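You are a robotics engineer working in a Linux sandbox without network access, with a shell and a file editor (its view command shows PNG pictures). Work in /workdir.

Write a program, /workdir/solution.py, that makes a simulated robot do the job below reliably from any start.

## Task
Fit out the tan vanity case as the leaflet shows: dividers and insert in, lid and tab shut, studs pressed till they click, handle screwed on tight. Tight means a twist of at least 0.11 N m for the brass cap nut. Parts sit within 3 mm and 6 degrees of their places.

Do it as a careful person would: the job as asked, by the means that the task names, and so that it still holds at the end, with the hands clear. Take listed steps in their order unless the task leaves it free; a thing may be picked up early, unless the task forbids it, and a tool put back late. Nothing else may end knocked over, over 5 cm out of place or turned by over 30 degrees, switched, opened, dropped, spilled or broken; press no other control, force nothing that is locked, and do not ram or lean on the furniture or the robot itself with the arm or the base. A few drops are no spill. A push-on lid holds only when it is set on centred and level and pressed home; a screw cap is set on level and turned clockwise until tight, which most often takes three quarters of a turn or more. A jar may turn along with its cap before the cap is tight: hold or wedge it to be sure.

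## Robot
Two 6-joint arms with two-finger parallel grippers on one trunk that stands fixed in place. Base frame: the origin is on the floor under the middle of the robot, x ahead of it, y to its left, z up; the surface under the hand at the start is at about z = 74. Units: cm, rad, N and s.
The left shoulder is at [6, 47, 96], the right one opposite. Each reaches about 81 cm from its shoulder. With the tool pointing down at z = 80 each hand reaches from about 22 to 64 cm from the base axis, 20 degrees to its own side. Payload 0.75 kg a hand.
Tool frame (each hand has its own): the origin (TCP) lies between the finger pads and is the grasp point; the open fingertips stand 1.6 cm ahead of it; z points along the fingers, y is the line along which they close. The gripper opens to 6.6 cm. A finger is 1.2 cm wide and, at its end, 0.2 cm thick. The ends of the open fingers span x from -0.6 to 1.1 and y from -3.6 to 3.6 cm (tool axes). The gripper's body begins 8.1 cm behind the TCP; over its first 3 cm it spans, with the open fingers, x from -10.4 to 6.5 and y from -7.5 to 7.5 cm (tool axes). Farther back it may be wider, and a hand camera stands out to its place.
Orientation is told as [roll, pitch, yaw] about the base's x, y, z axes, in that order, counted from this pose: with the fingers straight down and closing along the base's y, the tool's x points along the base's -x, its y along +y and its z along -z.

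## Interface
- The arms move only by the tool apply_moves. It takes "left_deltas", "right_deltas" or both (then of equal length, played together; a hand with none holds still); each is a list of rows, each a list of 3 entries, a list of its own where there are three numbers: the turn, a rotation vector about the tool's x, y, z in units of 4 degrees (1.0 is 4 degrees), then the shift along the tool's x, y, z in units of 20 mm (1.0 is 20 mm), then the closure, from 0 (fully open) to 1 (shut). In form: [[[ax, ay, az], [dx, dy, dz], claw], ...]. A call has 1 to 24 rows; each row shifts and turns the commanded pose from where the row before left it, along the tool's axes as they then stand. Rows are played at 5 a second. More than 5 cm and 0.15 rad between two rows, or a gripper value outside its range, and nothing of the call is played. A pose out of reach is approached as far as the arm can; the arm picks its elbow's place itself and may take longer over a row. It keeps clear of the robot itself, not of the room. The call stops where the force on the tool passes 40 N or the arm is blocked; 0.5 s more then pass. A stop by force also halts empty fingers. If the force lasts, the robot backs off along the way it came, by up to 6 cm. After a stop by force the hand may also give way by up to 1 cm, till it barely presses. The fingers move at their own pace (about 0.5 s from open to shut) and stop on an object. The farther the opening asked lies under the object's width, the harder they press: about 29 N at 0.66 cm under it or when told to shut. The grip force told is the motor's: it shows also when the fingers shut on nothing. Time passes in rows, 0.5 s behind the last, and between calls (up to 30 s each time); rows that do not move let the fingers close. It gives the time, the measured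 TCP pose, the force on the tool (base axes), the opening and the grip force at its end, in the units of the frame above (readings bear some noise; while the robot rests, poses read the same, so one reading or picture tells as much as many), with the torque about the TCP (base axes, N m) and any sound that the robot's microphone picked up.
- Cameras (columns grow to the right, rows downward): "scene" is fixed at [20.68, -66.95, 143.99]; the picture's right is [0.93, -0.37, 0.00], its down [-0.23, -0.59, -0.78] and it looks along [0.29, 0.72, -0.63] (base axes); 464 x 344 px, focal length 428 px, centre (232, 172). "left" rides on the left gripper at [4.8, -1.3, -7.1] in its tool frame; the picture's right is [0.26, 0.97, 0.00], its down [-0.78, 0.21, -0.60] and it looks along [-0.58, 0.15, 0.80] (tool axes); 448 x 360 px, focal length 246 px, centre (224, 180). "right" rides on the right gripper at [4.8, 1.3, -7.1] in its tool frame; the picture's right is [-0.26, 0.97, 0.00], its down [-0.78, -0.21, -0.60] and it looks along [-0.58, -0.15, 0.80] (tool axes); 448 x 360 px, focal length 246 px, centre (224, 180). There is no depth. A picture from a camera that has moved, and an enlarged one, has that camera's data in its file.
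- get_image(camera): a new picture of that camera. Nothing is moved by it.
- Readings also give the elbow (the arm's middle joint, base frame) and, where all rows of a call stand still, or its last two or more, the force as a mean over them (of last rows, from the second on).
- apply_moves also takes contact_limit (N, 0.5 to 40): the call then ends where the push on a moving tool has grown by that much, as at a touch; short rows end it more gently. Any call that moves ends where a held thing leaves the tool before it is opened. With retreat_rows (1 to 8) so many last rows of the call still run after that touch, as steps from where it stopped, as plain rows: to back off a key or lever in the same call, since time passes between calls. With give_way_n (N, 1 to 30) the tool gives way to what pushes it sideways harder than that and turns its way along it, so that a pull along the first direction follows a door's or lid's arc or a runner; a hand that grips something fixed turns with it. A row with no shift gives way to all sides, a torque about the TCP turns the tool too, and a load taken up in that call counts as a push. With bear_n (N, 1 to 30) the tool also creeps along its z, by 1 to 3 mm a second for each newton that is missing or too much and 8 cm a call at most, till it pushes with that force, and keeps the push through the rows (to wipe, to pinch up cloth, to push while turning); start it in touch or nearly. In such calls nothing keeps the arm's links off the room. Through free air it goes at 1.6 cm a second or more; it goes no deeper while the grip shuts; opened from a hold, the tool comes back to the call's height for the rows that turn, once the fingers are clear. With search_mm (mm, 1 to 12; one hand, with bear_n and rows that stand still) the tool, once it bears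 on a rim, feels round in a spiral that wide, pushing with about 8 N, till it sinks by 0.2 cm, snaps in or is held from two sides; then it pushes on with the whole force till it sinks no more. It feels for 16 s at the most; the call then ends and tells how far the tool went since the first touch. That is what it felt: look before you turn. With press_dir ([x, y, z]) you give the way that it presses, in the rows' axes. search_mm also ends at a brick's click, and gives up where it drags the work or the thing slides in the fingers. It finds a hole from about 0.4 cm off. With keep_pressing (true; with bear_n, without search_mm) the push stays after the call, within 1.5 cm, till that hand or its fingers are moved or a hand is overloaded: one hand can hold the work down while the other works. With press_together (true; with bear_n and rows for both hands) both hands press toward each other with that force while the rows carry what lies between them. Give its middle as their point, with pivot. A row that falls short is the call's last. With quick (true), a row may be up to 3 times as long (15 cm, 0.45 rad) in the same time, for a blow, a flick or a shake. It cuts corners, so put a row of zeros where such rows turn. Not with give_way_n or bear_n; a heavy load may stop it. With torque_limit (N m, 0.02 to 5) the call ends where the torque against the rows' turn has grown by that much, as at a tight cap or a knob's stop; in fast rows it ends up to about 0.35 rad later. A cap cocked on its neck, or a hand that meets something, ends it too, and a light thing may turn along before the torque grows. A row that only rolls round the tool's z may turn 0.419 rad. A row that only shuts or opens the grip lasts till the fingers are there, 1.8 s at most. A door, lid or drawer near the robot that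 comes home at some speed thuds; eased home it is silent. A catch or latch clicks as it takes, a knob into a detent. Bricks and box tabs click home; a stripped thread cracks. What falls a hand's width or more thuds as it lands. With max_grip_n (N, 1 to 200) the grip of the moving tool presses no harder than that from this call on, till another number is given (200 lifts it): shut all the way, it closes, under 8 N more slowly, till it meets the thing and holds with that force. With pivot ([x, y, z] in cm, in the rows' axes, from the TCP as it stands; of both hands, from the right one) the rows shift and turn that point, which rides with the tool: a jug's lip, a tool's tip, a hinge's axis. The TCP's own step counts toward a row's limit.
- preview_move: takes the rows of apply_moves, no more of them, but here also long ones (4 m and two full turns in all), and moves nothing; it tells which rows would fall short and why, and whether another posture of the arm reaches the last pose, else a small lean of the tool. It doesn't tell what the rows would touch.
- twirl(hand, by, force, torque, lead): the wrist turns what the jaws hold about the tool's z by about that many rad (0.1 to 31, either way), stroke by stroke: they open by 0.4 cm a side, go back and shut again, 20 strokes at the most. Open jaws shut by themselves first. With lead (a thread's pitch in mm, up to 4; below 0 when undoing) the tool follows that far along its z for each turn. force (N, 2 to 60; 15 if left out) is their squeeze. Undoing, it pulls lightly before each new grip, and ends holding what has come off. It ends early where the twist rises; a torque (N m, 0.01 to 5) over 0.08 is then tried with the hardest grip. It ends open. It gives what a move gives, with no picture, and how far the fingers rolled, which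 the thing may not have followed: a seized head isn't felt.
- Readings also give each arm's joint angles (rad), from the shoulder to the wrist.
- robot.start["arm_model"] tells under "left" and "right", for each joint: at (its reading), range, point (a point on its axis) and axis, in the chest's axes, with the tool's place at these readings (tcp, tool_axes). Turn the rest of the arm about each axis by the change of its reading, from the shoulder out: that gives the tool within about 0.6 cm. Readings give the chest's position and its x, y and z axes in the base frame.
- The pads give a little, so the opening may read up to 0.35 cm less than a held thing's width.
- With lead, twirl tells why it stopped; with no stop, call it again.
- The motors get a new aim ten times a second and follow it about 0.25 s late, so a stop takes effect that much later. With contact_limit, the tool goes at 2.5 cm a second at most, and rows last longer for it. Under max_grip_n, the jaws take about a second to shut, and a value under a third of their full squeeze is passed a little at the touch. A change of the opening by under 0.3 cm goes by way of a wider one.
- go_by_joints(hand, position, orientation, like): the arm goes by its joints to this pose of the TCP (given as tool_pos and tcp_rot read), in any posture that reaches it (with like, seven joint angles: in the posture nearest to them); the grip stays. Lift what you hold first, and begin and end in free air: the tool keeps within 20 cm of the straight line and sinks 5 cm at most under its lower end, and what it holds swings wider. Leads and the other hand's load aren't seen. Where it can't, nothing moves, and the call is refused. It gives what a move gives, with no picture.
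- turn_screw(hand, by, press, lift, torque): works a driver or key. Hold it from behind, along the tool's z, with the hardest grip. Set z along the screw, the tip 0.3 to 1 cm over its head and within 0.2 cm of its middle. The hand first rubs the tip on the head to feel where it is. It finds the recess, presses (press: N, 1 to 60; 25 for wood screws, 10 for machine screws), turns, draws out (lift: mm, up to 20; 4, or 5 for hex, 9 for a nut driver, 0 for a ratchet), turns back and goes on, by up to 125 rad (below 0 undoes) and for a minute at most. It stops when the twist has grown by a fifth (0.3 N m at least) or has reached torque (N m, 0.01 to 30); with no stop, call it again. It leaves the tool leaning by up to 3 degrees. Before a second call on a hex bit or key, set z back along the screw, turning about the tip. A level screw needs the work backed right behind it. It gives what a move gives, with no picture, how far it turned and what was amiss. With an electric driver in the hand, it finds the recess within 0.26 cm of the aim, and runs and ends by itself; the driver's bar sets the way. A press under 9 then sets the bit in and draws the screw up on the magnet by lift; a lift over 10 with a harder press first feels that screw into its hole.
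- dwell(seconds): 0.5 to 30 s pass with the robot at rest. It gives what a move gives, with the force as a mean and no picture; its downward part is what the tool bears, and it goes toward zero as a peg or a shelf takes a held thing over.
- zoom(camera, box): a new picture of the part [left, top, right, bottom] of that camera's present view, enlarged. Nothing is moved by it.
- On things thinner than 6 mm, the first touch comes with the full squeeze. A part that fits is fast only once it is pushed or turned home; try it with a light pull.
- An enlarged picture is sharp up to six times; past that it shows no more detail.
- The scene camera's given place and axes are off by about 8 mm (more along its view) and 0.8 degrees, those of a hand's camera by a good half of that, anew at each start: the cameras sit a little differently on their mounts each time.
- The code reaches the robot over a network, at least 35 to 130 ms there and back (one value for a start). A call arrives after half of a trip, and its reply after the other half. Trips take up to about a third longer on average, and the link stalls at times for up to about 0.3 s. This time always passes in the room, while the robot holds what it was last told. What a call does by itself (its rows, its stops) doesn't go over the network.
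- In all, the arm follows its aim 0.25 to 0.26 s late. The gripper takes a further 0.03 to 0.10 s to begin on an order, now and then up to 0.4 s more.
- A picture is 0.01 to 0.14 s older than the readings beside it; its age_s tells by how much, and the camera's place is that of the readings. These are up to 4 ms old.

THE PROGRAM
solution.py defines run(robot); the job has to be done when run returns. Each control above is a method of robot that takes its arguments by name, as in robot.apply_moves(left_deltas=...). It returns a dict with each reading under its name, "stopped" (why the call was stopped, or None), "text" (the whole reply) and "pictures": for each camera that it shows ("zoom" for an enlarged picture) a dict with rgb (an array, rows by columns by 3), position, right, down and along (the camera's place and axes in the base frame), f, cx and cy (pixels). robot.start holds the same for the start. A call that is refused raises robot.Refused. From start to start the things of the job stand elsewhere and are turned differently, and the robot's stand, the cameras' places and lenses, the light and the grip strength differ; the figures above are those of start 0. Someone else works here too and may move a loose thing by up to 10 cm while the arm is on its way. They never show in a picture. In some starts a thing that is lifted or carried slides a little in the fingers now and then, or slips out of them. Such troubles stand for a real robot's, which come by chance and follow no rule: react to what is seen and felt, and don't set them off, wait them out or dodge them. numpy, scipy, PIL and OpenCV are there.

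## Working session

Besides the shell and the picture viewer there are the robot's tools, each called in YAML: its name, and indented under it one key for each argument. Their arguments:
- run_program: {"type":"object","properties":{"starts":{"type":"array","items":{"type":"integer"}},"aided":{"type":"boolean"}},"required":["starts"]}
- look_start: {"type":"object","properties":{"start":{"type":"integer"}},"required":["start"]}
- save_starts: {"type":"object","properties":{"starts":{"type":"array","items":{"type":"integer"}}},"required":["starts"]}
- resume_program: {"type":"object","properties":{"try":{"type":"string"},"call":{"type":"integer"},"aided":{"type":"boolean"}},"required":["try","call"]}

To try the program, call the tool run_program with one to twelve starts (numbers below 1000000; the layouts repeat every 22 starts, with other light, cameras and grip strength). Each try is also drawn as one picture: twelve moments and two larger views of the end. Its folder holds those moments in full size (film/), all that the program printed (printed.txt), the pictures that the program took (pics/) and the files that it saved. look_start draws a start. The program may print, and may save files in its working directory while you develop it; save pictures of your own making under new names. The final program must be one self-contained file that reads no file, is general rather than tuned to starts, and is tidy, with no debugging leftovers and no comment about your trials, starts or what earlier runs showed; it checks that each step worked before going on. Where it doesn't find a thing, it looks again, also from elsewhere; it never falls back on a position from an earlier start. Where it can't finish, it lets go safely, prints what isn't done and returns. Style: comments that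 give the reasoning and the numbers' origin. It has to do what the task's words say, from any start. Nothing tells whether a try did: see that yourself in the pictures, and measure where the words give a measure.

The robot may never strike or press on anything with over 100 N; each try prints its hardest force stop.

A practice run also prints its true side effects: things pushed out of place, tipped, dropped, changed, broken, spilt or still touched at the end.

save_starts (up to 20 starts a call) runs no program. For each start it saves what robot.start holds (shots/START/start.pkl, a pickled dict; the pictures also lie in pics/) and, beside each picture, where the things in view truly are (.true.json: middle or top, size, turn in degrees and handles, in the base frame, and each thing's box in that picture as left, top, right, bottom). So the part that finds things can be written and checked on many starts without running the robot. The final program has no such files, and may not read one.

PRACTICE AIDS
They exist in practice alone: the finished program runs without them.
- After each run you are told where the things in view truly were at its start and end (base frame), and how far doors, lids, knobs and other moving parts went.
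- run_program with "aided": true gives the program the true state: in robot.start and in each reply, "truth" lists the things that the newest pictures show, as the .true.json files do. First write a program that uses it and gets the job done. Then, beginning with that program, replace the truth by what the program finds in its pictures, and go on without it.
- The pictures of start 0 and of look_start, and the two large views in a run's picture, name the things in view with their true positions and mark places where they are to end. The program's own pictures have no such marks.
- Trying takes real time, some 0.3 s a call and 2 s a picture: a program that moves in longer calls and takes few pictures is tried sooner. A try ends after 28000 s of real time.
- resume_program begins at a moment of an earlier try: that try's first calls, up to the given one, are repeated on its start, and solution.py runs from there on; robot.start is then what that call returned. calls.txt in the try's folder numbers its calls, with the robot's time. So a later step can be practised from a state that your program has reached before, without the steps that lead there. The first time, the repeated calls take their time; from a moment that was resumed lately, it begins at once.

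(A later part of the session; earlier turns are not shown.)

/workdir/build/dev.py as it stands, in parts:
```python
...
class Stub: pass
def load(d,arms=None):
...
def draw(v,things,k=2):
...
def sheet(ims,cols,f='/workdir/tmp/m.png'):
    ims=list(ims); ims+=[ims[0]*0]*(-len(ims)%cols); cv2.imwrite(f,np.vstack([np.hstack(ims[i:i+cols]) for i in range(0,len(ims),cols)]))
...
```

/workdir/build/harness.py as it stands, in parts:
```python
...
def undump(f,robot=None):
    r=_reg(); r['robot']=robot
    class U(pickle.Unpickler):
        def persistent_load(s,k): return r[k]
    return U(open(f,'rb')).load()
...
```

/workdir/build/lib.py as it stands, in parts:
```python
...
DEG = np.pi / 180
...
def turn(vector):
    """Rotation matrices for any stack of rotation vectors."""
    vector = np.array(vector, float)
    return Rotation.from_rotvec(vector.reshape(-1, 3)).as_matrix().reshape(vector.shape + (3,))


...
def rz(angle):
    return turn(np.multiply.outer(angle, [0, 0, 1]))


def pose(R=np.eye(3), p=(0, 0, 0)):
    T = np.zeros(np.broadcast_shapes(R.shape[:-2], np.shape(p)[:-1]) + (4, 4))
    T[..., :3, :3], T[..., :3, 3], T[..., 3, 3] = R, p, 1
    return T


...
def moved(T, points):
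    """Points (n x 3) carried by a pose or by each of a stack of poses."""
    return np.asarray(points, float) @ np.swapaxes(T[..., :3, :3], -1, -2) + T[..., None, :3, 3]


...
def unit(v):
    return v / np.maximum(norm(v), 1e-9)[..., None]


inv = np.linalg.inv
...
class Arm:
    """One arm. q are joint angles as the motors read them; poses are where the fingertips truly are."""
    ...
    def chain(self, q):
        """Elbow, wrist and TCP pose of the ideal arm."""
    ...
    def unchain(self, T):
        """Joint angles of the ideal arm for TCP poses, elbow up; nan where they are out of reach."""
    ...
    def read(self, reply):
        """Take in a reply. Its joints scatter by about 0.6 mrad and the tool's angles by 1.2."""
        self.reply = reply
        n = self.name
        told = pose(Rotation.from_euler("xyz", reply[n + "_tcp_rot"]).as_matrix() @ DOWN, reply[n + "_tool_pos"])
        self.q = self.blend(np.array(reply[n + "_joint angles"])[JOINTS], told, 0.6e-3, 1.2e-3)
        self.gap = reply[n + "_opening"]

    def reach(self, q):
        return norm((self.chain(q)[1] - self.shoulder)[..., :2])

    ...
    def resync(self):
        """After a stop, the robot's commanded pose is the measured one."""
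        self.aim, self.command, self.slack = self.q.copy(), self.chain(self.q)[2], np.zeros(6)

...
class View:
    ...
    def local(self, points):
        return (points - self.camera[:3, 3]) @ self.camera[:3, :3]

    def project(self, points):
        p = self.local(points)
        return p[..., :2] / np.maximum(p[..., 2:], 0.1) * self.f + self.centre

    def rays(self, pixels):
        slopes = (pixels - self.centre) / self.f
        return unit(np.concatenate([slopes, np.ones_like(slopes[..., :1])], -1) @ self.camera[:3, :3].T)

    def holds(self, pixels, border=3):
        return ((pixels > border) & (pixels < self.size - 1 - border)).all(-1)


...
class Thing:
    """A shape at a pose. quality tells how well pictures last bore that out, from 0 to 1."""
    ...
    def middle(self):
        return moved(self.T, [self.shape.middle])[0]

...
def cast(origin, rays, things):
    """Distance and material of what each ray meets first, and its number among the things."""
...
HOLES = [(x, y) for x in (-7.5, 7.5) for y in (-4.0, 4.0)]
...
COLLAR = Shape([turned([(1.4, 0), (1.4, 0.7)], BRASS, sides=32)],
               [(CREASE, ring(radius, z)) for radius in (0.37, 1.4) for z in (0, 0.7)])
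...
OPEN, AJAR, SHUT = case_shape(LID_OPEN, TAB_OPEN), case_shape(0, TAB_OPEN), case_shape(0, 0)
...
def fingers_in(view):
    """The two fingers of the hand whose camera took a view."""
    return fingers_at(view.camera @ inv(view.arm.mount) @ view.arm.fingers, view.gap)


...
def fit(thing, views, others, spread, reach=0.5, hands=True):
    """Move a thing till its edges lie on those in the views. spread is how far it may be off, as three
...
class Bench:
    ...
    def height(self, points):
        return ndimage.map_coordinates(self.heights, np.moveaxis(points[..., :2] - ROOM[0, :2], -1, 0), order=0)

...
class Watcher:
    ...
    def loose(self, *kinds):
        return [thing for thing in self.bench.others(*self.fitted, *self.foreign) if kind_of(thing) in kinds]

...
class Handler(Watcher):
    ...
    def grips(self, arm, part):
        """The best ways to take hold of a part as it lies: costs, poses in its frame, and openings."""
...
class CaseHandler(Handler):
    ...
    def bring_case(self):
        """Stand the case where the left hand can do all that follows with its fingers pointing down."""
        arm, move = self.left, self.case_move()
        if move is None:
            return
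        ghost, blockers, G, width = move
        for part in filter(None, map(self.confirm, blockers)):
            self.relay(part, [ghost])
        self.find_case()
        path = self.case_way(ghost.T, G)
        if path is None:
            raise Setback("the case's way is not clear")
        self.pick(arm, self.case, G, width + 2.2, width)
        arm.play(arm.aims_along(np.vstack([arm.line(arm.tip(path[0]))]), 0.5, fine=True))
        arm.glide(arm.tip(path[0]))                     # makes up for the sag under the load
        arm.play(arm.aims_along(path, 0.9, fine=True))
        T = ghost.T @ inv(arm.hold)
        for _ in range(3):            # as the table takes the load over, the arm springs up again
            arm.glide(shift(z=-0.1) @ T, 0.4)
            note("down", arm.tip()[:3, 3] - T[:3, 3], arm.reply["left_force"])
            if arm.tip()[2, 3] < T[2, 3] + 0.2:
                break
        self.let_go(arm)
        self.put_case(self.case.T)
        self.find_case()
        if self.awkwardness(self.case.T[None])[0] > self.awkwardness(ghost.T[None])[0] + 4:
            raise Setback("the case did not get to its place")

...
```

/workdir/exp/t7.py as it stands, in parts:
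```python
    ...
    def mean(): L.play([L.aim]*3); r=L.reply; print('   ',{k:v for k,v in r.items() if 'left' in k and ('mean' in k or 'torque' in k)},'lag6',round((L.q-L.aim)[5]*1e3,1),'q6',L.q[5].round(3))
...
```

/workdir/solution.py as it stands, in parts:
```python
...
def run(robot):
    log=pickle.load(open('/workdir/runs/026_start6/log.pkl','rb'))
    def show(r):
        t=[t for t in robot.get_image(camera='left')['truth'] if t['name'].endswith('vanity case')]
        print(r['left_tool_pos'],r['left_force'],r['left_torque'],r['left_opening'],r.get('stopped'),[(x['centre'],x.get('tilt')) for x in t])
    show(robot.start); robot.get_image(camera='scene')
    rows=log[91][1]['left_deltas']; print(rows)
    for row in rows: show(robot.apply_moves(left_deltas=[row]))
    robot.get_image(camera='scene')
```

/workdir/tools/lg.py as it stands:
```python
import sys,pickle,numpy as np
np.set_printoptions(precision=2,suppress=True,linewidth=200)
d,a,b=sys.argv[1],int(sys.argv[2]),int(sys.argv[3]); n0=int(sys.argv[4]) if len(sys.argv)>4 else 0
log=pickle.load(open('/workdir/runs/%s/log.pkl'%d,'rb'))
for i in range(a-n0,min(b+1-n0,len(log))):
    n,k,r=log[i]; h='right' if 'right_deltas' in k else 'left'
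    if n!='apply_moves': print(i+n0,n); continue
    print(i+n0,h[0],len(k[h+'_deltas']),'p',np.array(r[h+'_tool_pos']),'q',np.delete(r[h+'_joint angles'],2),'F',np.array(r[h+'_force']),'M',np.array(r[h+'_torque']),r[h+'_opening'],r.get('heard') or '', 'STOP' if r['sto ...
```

```bash
cd /workdir; cat >> build/dev.py <<'E'
def replay(run,h='left'):
    "per call: (index, aim, q, reply)"
    log=pickle.load(open('/workdir/runs/%s/log.pkl'%run,'rb')); R=Stub(); R.start=log[0][2]; A=Arm(R,h); out={}
    for i,(n,k,r) in enumerate(log):
        if n!='apply_moves': continue
        for a,t,c in k.get(h+'_deltas',[]): A.command=A.command@pose(turn(np.array(a)*4*DEG),np.array(t)*2)
        A.read(r)
        if r['stopped']: A.resync()
        out[i]=(A.unchain(A.command),A.q.copy(),r)
    return A,out
E
cat > /tmp/a.py <<'E'
from dev import *
for run,rng in (('026_start6',list(range(86,93))+list(range(117,124))),('026_start3',list(range(85,93))+[120,121,122]),('026_start0',range(87,94)),('026_start5',range(85,95))):
    A,o=replay(run); print(run)
    for i in rng:
        if i not in o: continue
        a,q,r=o[i]; w=A.chain(q+np.vstack([np.zeros(6),1e-4*np.eye(6)]))[1]; Jw=(w[1:4]-w[0])/1e-4/100
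        print(i,q[1:3],'reach %.0f'%A.reach(q),'aim-q',((a-q)*1e3).round(0)[:3],'tau',Jw@r['left_force'])
E
cd build; python - </tmp/a.py; cd ..; tools/o 026_start10 75 | grep -v settle
```

```text
026_start6
86 [0.81 1.16] reach 53 aim-q [ -0. -11.   4.] tau [0.25 0.49 0.07]
87 [0.81 1.16] reach 53 aim-q [ -0. -10.   6.] tau [-0.03  0.27 -0.03]
88 [0.81 1.16] reach 53 aim-q [ -0. -10.   6.] tau [ 0.06 -0.29 -0.89]
89 [0.78 1.11] reach 54 aim-q [ -1. -53.  -4.] tau [0.47 7.1  3.39]
90 [0.77 1.1 ] reach 54 aim-q [ -1. -63.  -2.] tau [0.3  6.74 2.84]
91 [0.77 1.2 ] reach 53 aim-q [ 0. -0.  0.] tau [-0.33  1.78  2.31]
92 [0.77 1.2 ] reach 53 aim-q [ -1. -10.   5.] tau [-0.15  2.35  1.96]
117 [0.74 1.3 ] reach 51 aim-q [ -0. -10.  16.] tau [0.34 0.1  0.73]
118 [0.69 1.26] reach 52 aim-q [ -4. -36.  -5.] tau [0.02 5.37 2.71]
119 [0.69 1.23] reach 52 aim-q [ -5. -40.  -2.] tau [-0.16  6.18  2.99]
120 [0.44 1.62] reach 45 aim-q [ -6. -34.  15.] tau [0.3  4.73 0.64]
121 [0.5  1.69] reach 44 aim-q [-3.  9. 12.] tau [-0.17  0.3  -0.1 ]
122 [0.51 1.69] reach 44 aim-q [ 3. 10.  1.] tau [-0.54  0.09  1.02]
123 [0.51 1.69] reach 44 aim-q [-1. -8. -0.] tau [-0.35  2.01  1.83]
026_start3
85 [1.08 0.73] reach 58 aim-q [  0. -12.  28.] tau [-0.24 -1.51  0.01]
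86 [1.08 0.73] reach 58 aim-q [  0. -13.  29.] tau [-0.09 -2.23 -1.32]
87 [1.06 0.64] reach 59 aim-q [  2. -43.  -0.] tau [0.05 5.92 3.17]
88 [1.06 0.62] reach 59 aim-q [  2. -49.  -2.] tau [0.64 6.   2.92]
89 [1.07 0.69] reach 59 aim-q [ 0.  0. -0.] tau [-0.15  2.94  2.07]
90 [1.07 0.71] reach 59 aim-q [  1. -10. -21.] tau [0.67 4.61 2.2 ]
91 [1.06 0.71] reach 59 aim-q [  1.  -4. -17.] tau [-0.12  2.44  1.26]
92 [0.96 0.77] reach 58 aim-q [ -0.  -6. -16.] tau [ 0.23  2.18 -0.28]
120 [0.87 1.21] reach 53 aim-q [ -3.   2. -18.] tau [-0.15  0.32 -1.22]
121 [0.87 1.06] reach 55 aim-q [ -4.  27. -48.] tau [0.08 1.66 2.46]
122 [0.88 1.03] reach 55 aim-q [  0.  21. -34.] tau [-0.22  1.45  2.37]
026_start0
87 [0.39 1.52] reach 45 aim-q [ 2. -8. -2.] tau [-0.15 -0.11 -0.39]
88 [0.38 1.43] reach 46 aim-q [ -2. -38. -21.] tau [0.26 5.06 2.61]
89 [0.36 1.4 ] reach 46 aim-q [ -0. -39. -12.] tau [0.29 5.39 2.46]
90 [0.19 1.55] reach 41 aim-q [  5. -30.  -8.] tau [-0.33  5.32  1.52]
91 [0.3 1.5] reach 44 aim-q [ 6. -2. -6.] tau [0.01 1.45 1.31]
92 [0.35 1.58] reach 44 aim-q [ 9.  1. -1.] tau [-0.33 -0.28 -0.45]
93 [0.35 1.58] reach 44 aim-q [ 6. -8. -4.] tau [-0.37  1.38  0.16]
026_start5
85 [0.78 1.22] reach 53 aim-q [-3. -9.  7.] tau [-0.02  0.32 -0.8 ]
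86 [0.73 1.17] reach 53 aim-q [ -1. -42.  -8.] tau [-0.03  5.85  2.74]
87 [0.72 1.16] reach 53 aim-q [  3. -41.  -7.] tau [-0.06  5.93  2.8 ]
88 [0.75 1.11] reach 54 aim-q [ 2. -7. -2.] tau [-0.09  2.2   1.1 ]
89 [0.7  1.19] reach 52 aim-q [  5. -38.   1.] tau [0.23 4.87 2.1 ]
90 [0.62 1.33] reach 50 aim-q [  3. -40.   5.] tau [0.24 5.28 1.08]
91 [0.53 1.5 ] reach 47 aim-q [ -2. -38.   7.] tau [0.3  5.31 0.93]
92 [0.44 1.66] reach 44 aim-q [ -3. -31.  -4.] tau [0.14 4.78 0.67]
93 [0.53 1.68] reach 44 aim-q [-2.  4. -1.] tau [0.52 0.63 1.2 ]
94 [0.53 1.68] reach 44 aim-q [-2.  8.  0.] tau [ 0.4  -0.22  0.05]
#78 139s case 0.62 [-0.46 0.14 1.04 -0.12 -0.31 -0.11] Ca[54.49 17.21 78] y7.2 t0 (true [54.3 18 77.9] y8.0 t0)
#80 142s hover 0.66 [0.54 0.35 -0.26 0.21 -0.11 0.17] Ca[54.56 17.22 77.98] y7.4 t0 (true [54.3 18 77.9] y8.0 t0)
#84 146s grip 0.47
#86 150s !! stopped in row 6 (left hand): the force on the tool passed its limit at 40 N
standing the case within reach: the left arm was stopped: stopped in row 6 (left hand): the force on the tool passed its limit at 40 N
#89 153s case move [inf] 2.91 Ca[48.5 24.5 79.76] y120.0 t0 (true [52.6 18.3 77.9] y10.0 t0) [0.31 -5.22 5.44]
#94 167s case 0.11 [-7.41 -2.71 -0.36 0.23 0.08 0.99] Ca[52.98 17.23 79.72] y9.1 t4 (true [52.6 18.3 77.9] y10.0 t0)
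#109 206s case 0.55 [-0.81 -0.12 -0.14 -0.15 -0.21 0.03] Ca[52.74 17.56 77.95] y8.6 t0 (true [52.6 18.3 77.9] y10.0 t0)
#111 209s hover 0.72 [1.61 0.75 -0.33 0.51 -0.15 0.25] Ca[52.91 17.59 77.91] y8.9 t1 (true [52.6 18.3 77.9] y10.0 t0)
#116 214s grip 0.47
#122 236s down [-0.15 0.21 -0.31] [-2.8, 0.9, -2.8]
#129 249s case 0.34 [3.41 0.51 -0.76 -0.13 0.01 -3] Ca[48.69 24.76 78.02] y117.2 t0 (true [48.4 25.5 77.9] y118.0 t0)
#144 283s case 0.40 [-0.07 0.01 -0.07 0.03 -0.09 -0.26] Ca[48.66 24.77 77.98] y117.2 t0 (true [48.4 25.5 77.9] y118.0 t0)
#144 283s ===== 5 the lid cpu 46
#148 293s case 0.39 [0.35 -0.03 0.09 0.05 -0.03 -0.1] Ca[48.7 24.77 77.99] y117.1 t0 (true [48.4 25.5 77.9] y118.0 t0)
#148 293s way 3 0.04
the lid: the fingers missed the tab
#164 327s read case [0.65 0.19 0.21] Ca[48.69 24.8 78.01] y117.1 t0 (true [48.4 25.5 77.9] y118.0 t0)
#168 337s case 0.41 [-0.29 -0.55 -0.26 0.04 -0.03 0.07] Ca[48.68 24.74 77.98] y117.2 t0 (true [48.4 25.5 77.9] y118.0 t0)
#168 337s way 3 0.04
the lid: the fingers missed the tab
#184 371s read case [0.65 0.2 0.21] Ca[48.68 24.8 78.02] y117.1 t0 (true [48.4 25.5 77.9] y118.0 t0)
#188 381s case 0.40 [-0.19 -0.33 -0.43 0.04 -0.02 -0.01] Ca[48.68 24.76 77.98] y117.1 t0 (true [48.4 25.5 77.9] y118.0 t0)
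#188 381s way 3 0.04
the lid: the fingers missed the tab
#196 394s FAILED the lid
#196 394s ===== end cpu 48
#201 404s end cpu 48
```

```bash
cd /workdir; ls runs/026_start6/pics/*.png | tail -22 | xargs -n1 basename | tr '\n' ' '; ls runs/026_start5/pics/*.png | tail -24 | xargs -n1 basename | tr '\n' ' '; cat tools/mont.py | head -5; tools/o 026_start9 125 | grep -v "settle\|hold"; tools/o 026_start8 74 190| grep -v "settle\|hold"
```

```text
188_zoom.png 191_zoom.png 194_zoom.png 196_left.png 207_left.png 212_left.png 218_left.png 224_zoom.png 226_zoom.png 228_zoom.png 231_zoom.png 234_left.png 247_left.png 249_zoom.png 251_zoom.png 253_left.png 256_zoom.png 258_zoom.png 260_left.png 262_zoom.png 264_zoom.png 267_left.png 146_zoom.png 149_zoom.png 158_zoom.png 160_zoom.png 164_zoom.png 166_zoom.png 168_zoom.png 170_zoom.png 179_left.png 180_zoom.png 187_left.png 188_zoom.png 197_left.png 198_zoom.png 208_left.png 209_zoom.png 224_zoom.png 226_zoom.png 228_zoom.png 230_zoom.png 233_zoom.png 235_zoom.png 237_zoom.png 239_zoom.png import sys,cv2,numpy as np
# usage: mont.py out cols scale files...
out=sys.argv[1]; cols=int(sys.argv[2]); sc=float(sys.argv[3]); fs=sys.argv[4:]
ims=[]
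for f in fs:
#125 249s read case [0.08 0.45 0.43] Ca[50.19 27.45 77.97] y-168.0 t0 (true [50.2 26.9 77.9] y-169.0 t0)
#125 249s ===== 6 the tab cpu 43
#125 249s way 6 0.72
#128 258s tab [-0.25 -6.75 5.66]
#129 259s tab [-0.21 -6.7 5.66]
#130 260s !! click
#130 260s tab [-0.02 -6.35 5.68]
#137 274s read case [0.21 0.47 0.49] Ca[50.16 27.48 77.94] y-167.9 t0 (true [50.2 26.9 77.9] y-169.0 t0)
#137 274s ===== 7 stud 1 cpu 44
#142 284s confirm 0.63 S[40.51 12.77 74.87] y4.6 t0 (true [40.3 12.3 74.8] y49.0 t0)
#142 284s fetch 0.00 0.00
#145 291s hover 0.60 [-0.21 0.37 0.1 -0.04 0.02 -0] S[40.49 12.81 74.88] y4.6 t0 (true [40.3 12.3 74.8] y49.0 t0)
#150 297s grip 1.25
#154 303s case 0.40 [0.11 -0.26 0.11 0.04 -0.01 -0.04] Ca[50.18 27.45 77.95] y-168.0 t0 (true [50.2 26.9 77.9] y-169.0 t0)
#154 303s mark 0.09 [0.12 -0.1]
#164 314s !! snap
#164 314s peck -0.50 [0.08 0.79 -4.97 0.42 -0.48 -0.07] [3.1, -0.2, -1.0]
#172 325s case 0.55 [0.06 0.12 0.26 0.16 -0.25 0.08] Ca[50.16 27.46 77.97] y-167.9 t0 (true [50.2 26.9 77.9] y-169.0 t0)
#172 325s sits [0.55 0.56] [-0.39 -0.75 0.02] 0.18 S[56.62 33.01 83.53] y-107.7 t0 (true [56.7 32.4 83.5] y86.0 t0)
#172 325s ===== 11 collar 1 cpu 45
#176 333s confirm 0.66 C[29.49 -3.98 74.36] y145.8 t1 (true [29 -4.2 74.3] y164.0 t0)
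#176 333s fetch 0.17 0.00
#178 336s hover 0.54 [0.77 0.5 0 0.07 -0.03 0.02] C[29.57 -3.93 74.36] y145.8 t1 (true [29 -4.2 74.3] y164.0 t0)
#186 345s grip 2.52
#190 352s case 0.52 [0.37 0.11 -0.01 -0 -0.02 0.08] Ca[50.22 27.48 77.97] y-167.8 t0 (true [50.2 26.9 77.9] y-169.0 t0)
#190 352s mark 0.71 [-0.01 0.15]
#199 363s peck -0.00 [2.81 -1.38 -0.02 -0.32 -1.81 -0.13] [-3.9, 1.1, 3.1]
#203 366s case 0.54 [-0.14 0.15 0.1 0.01 0.01 0.02] Ca[50.21 27.49 77.98] y-167.8 t0 (true [50.2 26.9 77.9] y-169.0 t0)
#203 366s mark 0.68 [-0.12 0.19]
#206 370s peck 0.08 [4.32 -1.89 0.81 -0.61 -1.73 0.01] [-0.1, -1.1, 6.2]
#210 373s case 0.57 [0.14 -0.18 0.05 -0.01 0.01 0.01] Ca[50.22 27.48 77.99] y-167.8 t0 (true [50.2 26.9 77.9] y-169.0 t0)
#210 373s mark 0.71 [-0.04 0.13]
#220 385s peck -0.00 [0.62 -0.44 -0 -0.44 -0.54 -0.06] [4.9, -2.3, 5.9]
#224 388s case 0.54 [0.26 0.05 -0.08 0 -0.01 -0.07] Ca[50.25 27.48 77.98] y-167.9 t0 (true [50.2 26.9 77.9] y-169.0 t0)
#224 388s mark 0.72 [-0.1 0.2]
#232 397s peck -0.35 [0.83 -0.21 -3.53 -0.26 -0.81 -0.01] [3.6, -2.1, 1.5]
#233 399s worked [-0.47 0.53 -0.65 0.15 0.23 0.05] [-11.3, 3.8, 5.5]
#240 410s case 0.55 [-1.42 -0.23 -0.1 -0.13 0 -0.04] Ca[50.1 27.47 77.97] y-167.9 t0 (true [50 26.9 77.9] y-169.0 t0)
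#240 410s sits [0.68 0.67] [-0.61 0.22 0.53] 0.26 C[55.96 28.65 83.67] y102.2 t0 (true [55.9 28 83.6] y-146.0 t0)
#240 410s ===== end cpu 46
#241 413s end cpu 46
#74 103s level [0.15 -2.09 -9.31] [0 0 0.01 0 -0.01 0]
#74 103s level [0.03 -0.61 -2.56] [-0.02 0.01 0 0.01 -0.02 0.05 0.06 0 -0.03 0.02 0.02 -0.02 -0.03 -0.02]
#74 103s ===== 1 standing the case within reach cpu 37
#74 103s case move [inf] 3.03 Ca[30.5 20 77.88] y168.0 t0 (true [41.7 7.8 77.9] y-81.0 t0) [0 -5.22 5.3] Ha[32.52 21.5 75.51] y0.4 t0 (true [33.3 21.4 75.5] y0.0 t0)
#78 140s confirm 0.78 Ha[32.43 21.63 75.6] y0.6 t0 (true [33.3 21.4 75.5] y0.0 t0)
#78 140s relay left 1.29 [56 28 74] 0.00 0.00
#81 147s hover 0.78 [-0.85 -1.02 0.39 0.21 0.07 -0.05] Ha[32.35 21.52 75.64] y0.6 t0 (true [33.3 21.4 75.5] y0.0 t0)
#85 151s grip 1.48
#101 178s case 0.60 [-0.13 -0.55 0.38 -0.01 0.16 -0.02] Ca[40.95 7.78 77.92] y-80.5 t0 (true [41.7 7.8 77.9] y-81.0 t0)
#103 182s hover 0.66 [-1.22 1.32 -0.49 0.28 -0.18 0.26] Ca[40.81 7.89 77.87] y-80.2 t0 (true [41.7 7.8 77.9] y-81.0 t0)
#107 186s grip 0.46
#113 208s down [0.08 -0.13 0.21] [0.3, -0.4, -0.4]
#114 209s down [0.13 -0.1 0.02] [1.1, -0.2, 4.9]
#122 222s case 0.61 [0.3 -0.72 -0.08 0.31 -0.05 -0.59] Ca[30.71 19.77 77.92] y167.5 t0 (true [31.5 19.7 77.9] y167.0 t0)
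#122 222s ===== 2 the long divider cpu 41
#126 230s confirm 0.68 Lo[42.05 33.84 76.86] y-26.3 t0 (true [42.9 33.7 76.8] y-27.0 t0)
#126 230s fetch 0.03 0.00
#128 233s hover 0.49 [-0.67 -0 -0.23 -0.11 0.24 0.03] Lo[41.99 33.84 76.84] y-26.3 t0 (true [42.9 33.7 76.8] y-27.0 t0)
#133 239s grip 0.27
#136 244s case 0.79 [-0.23 -0.03 0.02 0.09 -0.01 -0.08] Ca[30.69 19.79 77.92] y167.4 t0 (true [31.5 19.7 77.9] y167.0 t0)
#139 249s worked [0.86 -1.31 3.02 0 -0.18 0.08] [1.8, -1.3, 2.7]
#141 251s worked [0.64 0.42 -0.57 0.11 -0.16 -0.3] [1.1, -1.4, 3.3]
#143 254s worked [-0.32 0.2 1.25 -0.13 -0.1 0.18] [2.0, -2.0, 3.7]
#151 264s case 0.63 [-0.37 0.78 0.2 0.07 -0.03 -0.01] Ca[30.65 19.87 77.94] y167.4 t0 (true [31.6 19.7 77.9] y167.0 t0)
#151 264s sits [0.38 0.38 0.37 0.03 0.19 0.2] [0.55 0.33 0.78] 0.17 Lo[30.71 19.89 76.82] y-12.4 t0 (true [31.6 19.7 76.7] y-13.0 t0)
#151 264s ===== 3 the short divider cpu 42
#155 272s confirm 0.51 Sh[40.03 29.94 76.76] y-26.2 t1 (true [41 29.8 76.8] y-27.0 t0)
#155 272s fetch 0.08 0.00
#157 274s hover 0.49 [-0.04 -0.38 0.11 -0.33 0.2 -0.32] Sh[40.03 29.92 76.77] y-26.5 t0 (true [41 29.8 76.8] y-27.0 t0)
#162 279s grip 0.27
#166 288s case 0.75 [1.12 -0.78 -0.05 0.04 0.04 -0.19] Ca[30.77 19.79 77.94] y167.2 t0 (true [31.6 19.7 77.9] y167.0 t0)
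#169 295s worked [-1.54 0.95 -0.09 -0.02 0.37 0.07] [-1.2, 1.6, 2.0]
#171 296s worked [2.51 -0.69 0.98 0.11 -0.24 0.12] [-0.6, 1.1, 3.0]
#173 299s worked [1.63 -0.61 2.57 -0.05 0 0.21] [0.2, 0.4, 3.1]
#174 300s worked [1.54 -0.93 1.37 -0.58 -0.3 0.18] [1.9, 0.6, 4.8]
#175 302s worked [2.26 -4.02 7.46 -0.91 -0.47 0.49] [-1.2, 5.0, 21.1]
#176 304s worked [3.01 -4.28 6.39 -0.85 -0.64 0.48] [-8.5, 10.4, 28.9]
#184 314s case 0.72 [3.21 -6.41 0.11 -0.02 -0.05 -2.4] Ca[31.08 19.15 77.95] y164.8 t0 (true [32 19 77.9] y165.0 t0)
#184 314s sits [0.65 0.54] [-0.42 -0.53 -0.55] 0.96 Sh[31.12 19.1 76.69] y76.3 t1 (true [32 19 76.7] y76.0 t0)
#184 314s ===== 4 the insert cpu 43
#188 322s confirm 0.36 In[26.64 2.42 75.21] y-93.5 t1 (true [27.5 2.4 75.3] y-94.0 t0)
#188 322s fetch 0.23 0.00
```

```bash
cd /workdir; python tools/mont.py tmp/m.png 3 1 runs/026_start6/pics/{218_left,247_left,249_zoom}.png runs/026_start5/pics/{179_left,180_zoom,209_zoom}.png
```

```text
(no output)
```

View /workdir/tmp/m.png

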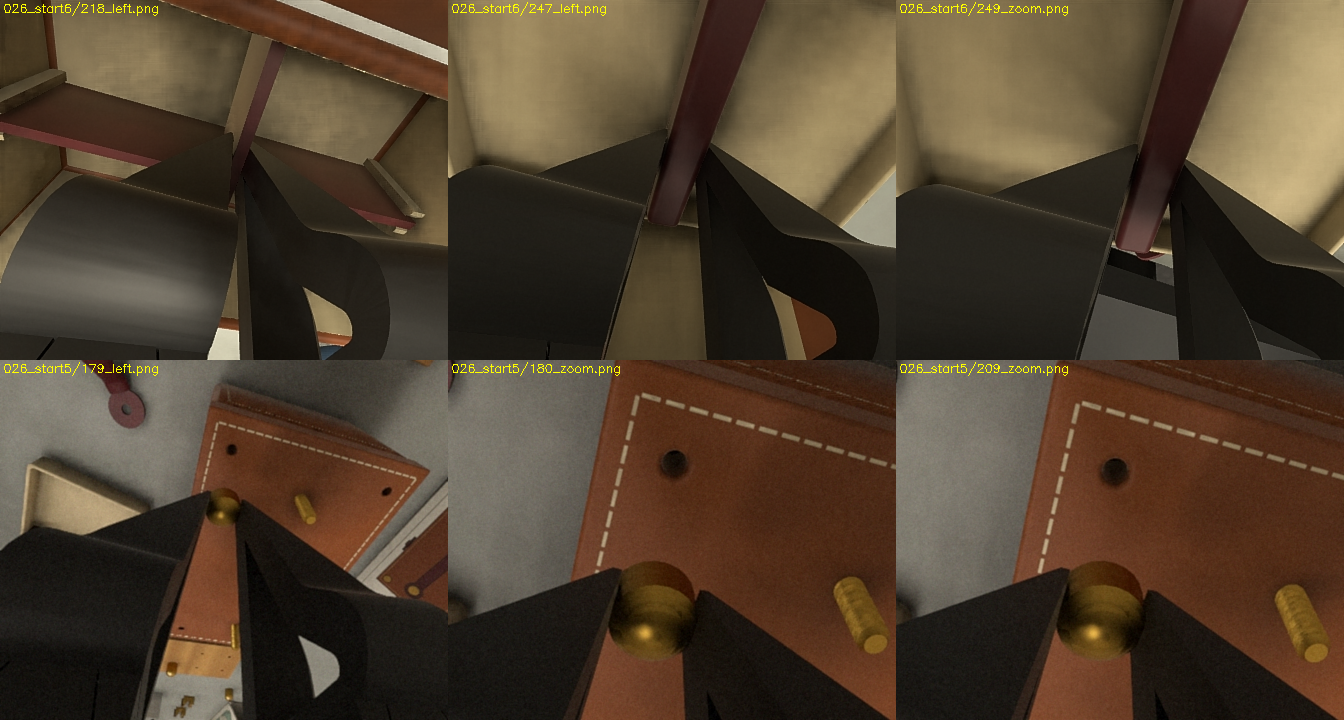

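```bash
cd /workdir; cat > /tmp/a.py <<'E'
from dev import *
log=pickle.load(open('/workdir/runs/026_start10/log.pkl','rb')); last=None
for i,(n,k,r) in enumerate(log):
    for t in r.get('truth') or []:
        if t['name']=='vanity case lid':
            a=[v for k_,v in t.items() if k_ not in('name','centre','size','box','boxes')]
            if str(a)!=last: print(i,t if last is None else a); last=str(a)
f=sorted(glob.glob('/workdir/runs/026_start5/ck*'))[-1]; J=undump(f)[0]
c=[t for t in J.loose(COLLAR) if t.middle[0]>55][0]; print(J.bench.height(c.middle+np.mgrid[-6:7:2,-6:7:2,0:1].T[0]))
print(J.grips(J.left,c)[0]); 
arms,V,log=load('026_start5',J.arms)
case=Thing(SHUT,pose(rz(-84.5*DEG),[45.79,19.92,74.04]))
for a,b in ((179,180),(187,188),(197,198),(208,209)):
    va,vb=[v for v in V if v.n in(a,b)]; q=fit(case,[va,vb],[],[0.15, 0.15, 0.04, 0.002, 0.002, 0.008],0.4)
    u=vb.project(moved(case.T,[(-7.5,-4,9.2)])[0]); g=vb.rgb[...,0].astype(float); yy,xx=np.mgrid[:g.shape[0],:g.shape[1]]; m=(np.hypot(xx-u[0],yy-u[1])<30); m&=g<0.6*np.median(g[m])
    r=vb.rays(np.array([xx[m].mean(),yy[m].mean()])); e=vb.camera[:3,3]; print(q,moved(inv(case.T),[e+r*(case.T[2,3]+9.2-e[2])/r[2]])*10)
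E
cd build; python - </tmp/a.py; cd ..; python tools/lg.py 026_start10 116 126
```

```text
0 {'name': 'vanity case lid', 'centre': [53.3, 25.4, 87.1], 'handles': [[58.1, 27.2, 92.5]], 'moves': 'turns', 'axis': [-0.99, -0.14, 0.0], 'pivot': [53.6, 23.6, 81.8], 'now': 102.0, 'shut_open': [0.0, 102.0]}
85 [[[57.8, 27.7, 94.0]], 'turns', [-0.99, -0.16, 0.05], [52.9, 23.8, 83.5], 102.0, [0.0, 102.0]]
86 [[[57.8, 27.8, 93.7]], 'turns', [-0.99, -0.16, 0.06], [52.8, 23.8, 83.3], 102.0, [0.0, 102.0]]
87 [[[57.7, 27.9, 93.7]], 'turns', [-0.99, -0.16, 0.06], [52.7, 23.8, 83.3], 102.0, [0.0, 102.0]]
88 [[[56.1, 27.6, 92.5]], 'turns', [-0.99, -0.17, 0.0], [51.7, 23.8, 81.8], 102.0, [0.0, 102.0]]
116 [[[56.1, 27.7, 92.5]], 'turns', [-0.99, -0.17, 0.0], [51.7, 23.9, 81.8], 102.0, [0.0, 102.0]]
117 [[[55.7, 28.1, 95.6]], 'turns', [-0.98, -0.18, 0.03], [51.1, 23.8, 85.2], 102.0, [0.0, 102.0]]
118 [[[56.3, 28.1, 96.5]], 'turns', [-0.99, -0.17, 0.02], [51.7, 23.9, 86.1], 102.0, [0.0, 102.0]]
119 [[[48.3, 30.5, 100.0]], 'turns', [-0.7, -0.72, 0.01], [47.3, 24.3, 89.6], 102.0, [0.0, 102.0]]
120 [[[41.3, 28.9, 100.6]], 'turns', [-0.11, -0.99, 0.01], [44.3, 23.4, 90.1], 102.0, [0.0, 102.0]]
121 [[[38.1, 24.8, 98.6]], 'turns', [0.51, -0.86, 0.02], [43.9, 22.2, 88.2], 102.0, [0.0, 102.0]]
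122 [[[37.8, 24.7, 93.5]], 'turns', [0.52, -0.86, -0.01], [43.3, 22.3, 82.9], 102.0, [0.0, 102.0]]
123 [[[37.8, 24.7, 93.4]], 'turns', [0.52, -0.86, -0.01], [43.3, 22.4, 82.8], 102.0, [0.0, 102.0]]
124 [[[40.0, 26.6, 92.8]], 'turns', [0.47, -0.88, 0.0], [43.5, 22.8, 81.8], 93.0, [0.0, 102.0]]
[[0. 0. 0. 0. 0. 0. 0.]
 [0. 0. 0. 0. 0. 0. 0.]
 [0. 0. 0. 0. 0. 0. 0.]
 [0. 0. 0. 0. 0. 0. 0.]
 [0. 0. 0. 0. 0. 0. 0.]
 [0. 0. 0. 0. 0. 0. 0.]
 [0. 0. 0. 0. 0. 0. 0.]]
[]
0.4466384750718959 [[-75.3  -41.13  91.96]]
0.44944790303008647 [[-75.32 -41.16  91.95]]
0.43686804502378707 [[-75.38 -41.11  91.92]]
0.43289219380986566 [[-75.34 -41.16  91.93]]
116 l 1 p [53.89 12.93 81.07] q [ 0.73  0.85  1.12 -0.42  0.98  1.04] F [ 5. -3.  0.] M [-0.15  0.   -0.09] 0.47  
117 l 9 p [53.43 12.81 84.77] q [ 0.73  0.81  1.08 -0.37  1.09  1.  ] F [  1.6  -0.3 -10.2] M [-0.49 -0.27 -0.11] 0.48  
118 l 2 p [53.9  12.97 85.63] q [ 0.73  0.81  1.05 -0.37  1.11  0.97] F [ 7.2 -6.4 -9.9] M [-0.31 -0.05 -0.02] 0.48  
119 l 22 p [55.57 16.61 89.62] q [ 0.69  0.89  0.76 -0.43  1.47  1.5 ] F [-9.3  8.3 -6.8] M [-0.4  -0.4  -0.09] 0.48  
120 l 22 p [55.51 22.12 90.23] q [ 0.6   0.98  0.57 -0.4   1.76  2.  ] F [-10.3   7.3  -7.9] M [-0.06 -0.62 -0.09] 0.49  
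121 l 21 p [53.57 27.83 88.34] q [ 0.49  0.89  0.8  -0.28  1.75  2.56] F [14.6 -6.9 -6.5] M [ 0.3  -0.34 -0.02] 0.49  
122 l 13 p [52.98 28.1  82.82] q [ 0.49  0.95  0.89 -0.27  1.65  2.59] F [-2.8  0.9 -2.8] M [ 0.36 -0.2  -0.02] 0.49  
123 l 1 p [53.04 28.15 82.8 ] q [ 0.49  0.95  0.88 -0.27  1.65  2.59] F [-6.5  4.6 -7.2] M [ 0.19 -0.41 -0.04] 0.49  
124 l 1 p [53.19 28.12 83.03] q [ 0.49  0.95  0.87 -0.28  1.65  2.58] F [ 2.3 -0.8 -1.1] M [-0.04  0.04  0.02] 1.49  
125 l 5 p [53.9  26.95 86.36] q [ 0.5   0.98  0.7  -0.28  1.79  2.56] F [-11.8   7.2  -0.2] M [-0.07 -0.15 -0.06] 1.49  
126 l 18 p [ 39.54  22.38 102.66] q [ 0.76  0.15  1.52 -0.27  1.42  1.19] F [ 5.2 -5.6  2.5] M [0.09 0.16 0.05] 6.55  
```

```bash
cd /workdir; cat > /tmp/a.py <<'E'
from dev import *
ims=[]; H=[]
for run,T0,n0 in (('026_start5',pose(rz(-84.5*DEG),[45.79,19.92,74.04]),140),('026_start1',pose(rz(-.3*DEG),[45.33,17.19,73.96]),120),('026_start9',pose(rz(-168*DEG),[50.18,27.45,74.05]),160)):
    J=undump(sorted(glob.glob('/workdir/runs/%s/ck*'%run))[-1])[0]
    arms,V,log=load(run,J.arms)
    for v in V:
        if v.n<n0 or v.arm is not J.left: continue
        case=Thing(SHUT,T0); q=fit(case,[v],[],[0.15, 0.15, 0.04, 0.002, 0.002, 0.008],0.4)
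        if q<0.35: continue
        for k,h in enumerate(HOLES):
            p=moved(case.T,[(*h,9.2)])[0]; u=v.project(p); s=v.f/v.local(p)[2]; e=v.camera[:3,3]
            if not v.holds(u,15) or cast(e,unit(p-e)[None],fingers_in(v))[0][0]<99: continue
            g=v.rgb[...,0].astype(float); yy,xx=np.mgrid[:g.shape[0],:g.shape[1]]; m=(np.hypot(xx-u[0],yy-u[1])<.55*s); m&=g<0.65*np.median(g[m])
            if m.sum()<5: continue
            r=v.rays(np.array([xx[m].mean(),yy[m].mean()])); d=2*np.sqrt(m.sum()/np.pi/abs(r[2])*(r@v.camera[:3,2]))/s
            if .4<d<.65: H.append((k,*moved(inv(case.T),[e+r*(case.T[2,3]+9.2-e[2])/r[2]])[0,:2],d))
        if run.endswith('5') and v.n in(179,180,224): ims.append(draw(v,[case],1))
H=np.array(H)
for k in range(4): print(k,(H[:,0]==k).sum(),np.median(H[H[:,0]==k,1:],0)*10,H[H[:,0]==k,1:].std(0)*10)
sheet(ims,3)
E
cd build; python - </tmp/a.py
```

```text
0 23 [-75.17 -41.13   4.9 ] [0.86 0.62 0.25]
1 15 [-75.11  40.47   4.79] [0.4  0.35 0.3 ]
2 19 [ 74.74 -41.1    4.81] [0.49 0.32 0.39]
3 5 [74.71 40.37  4.83] [0.51 1.46 0.43]
```

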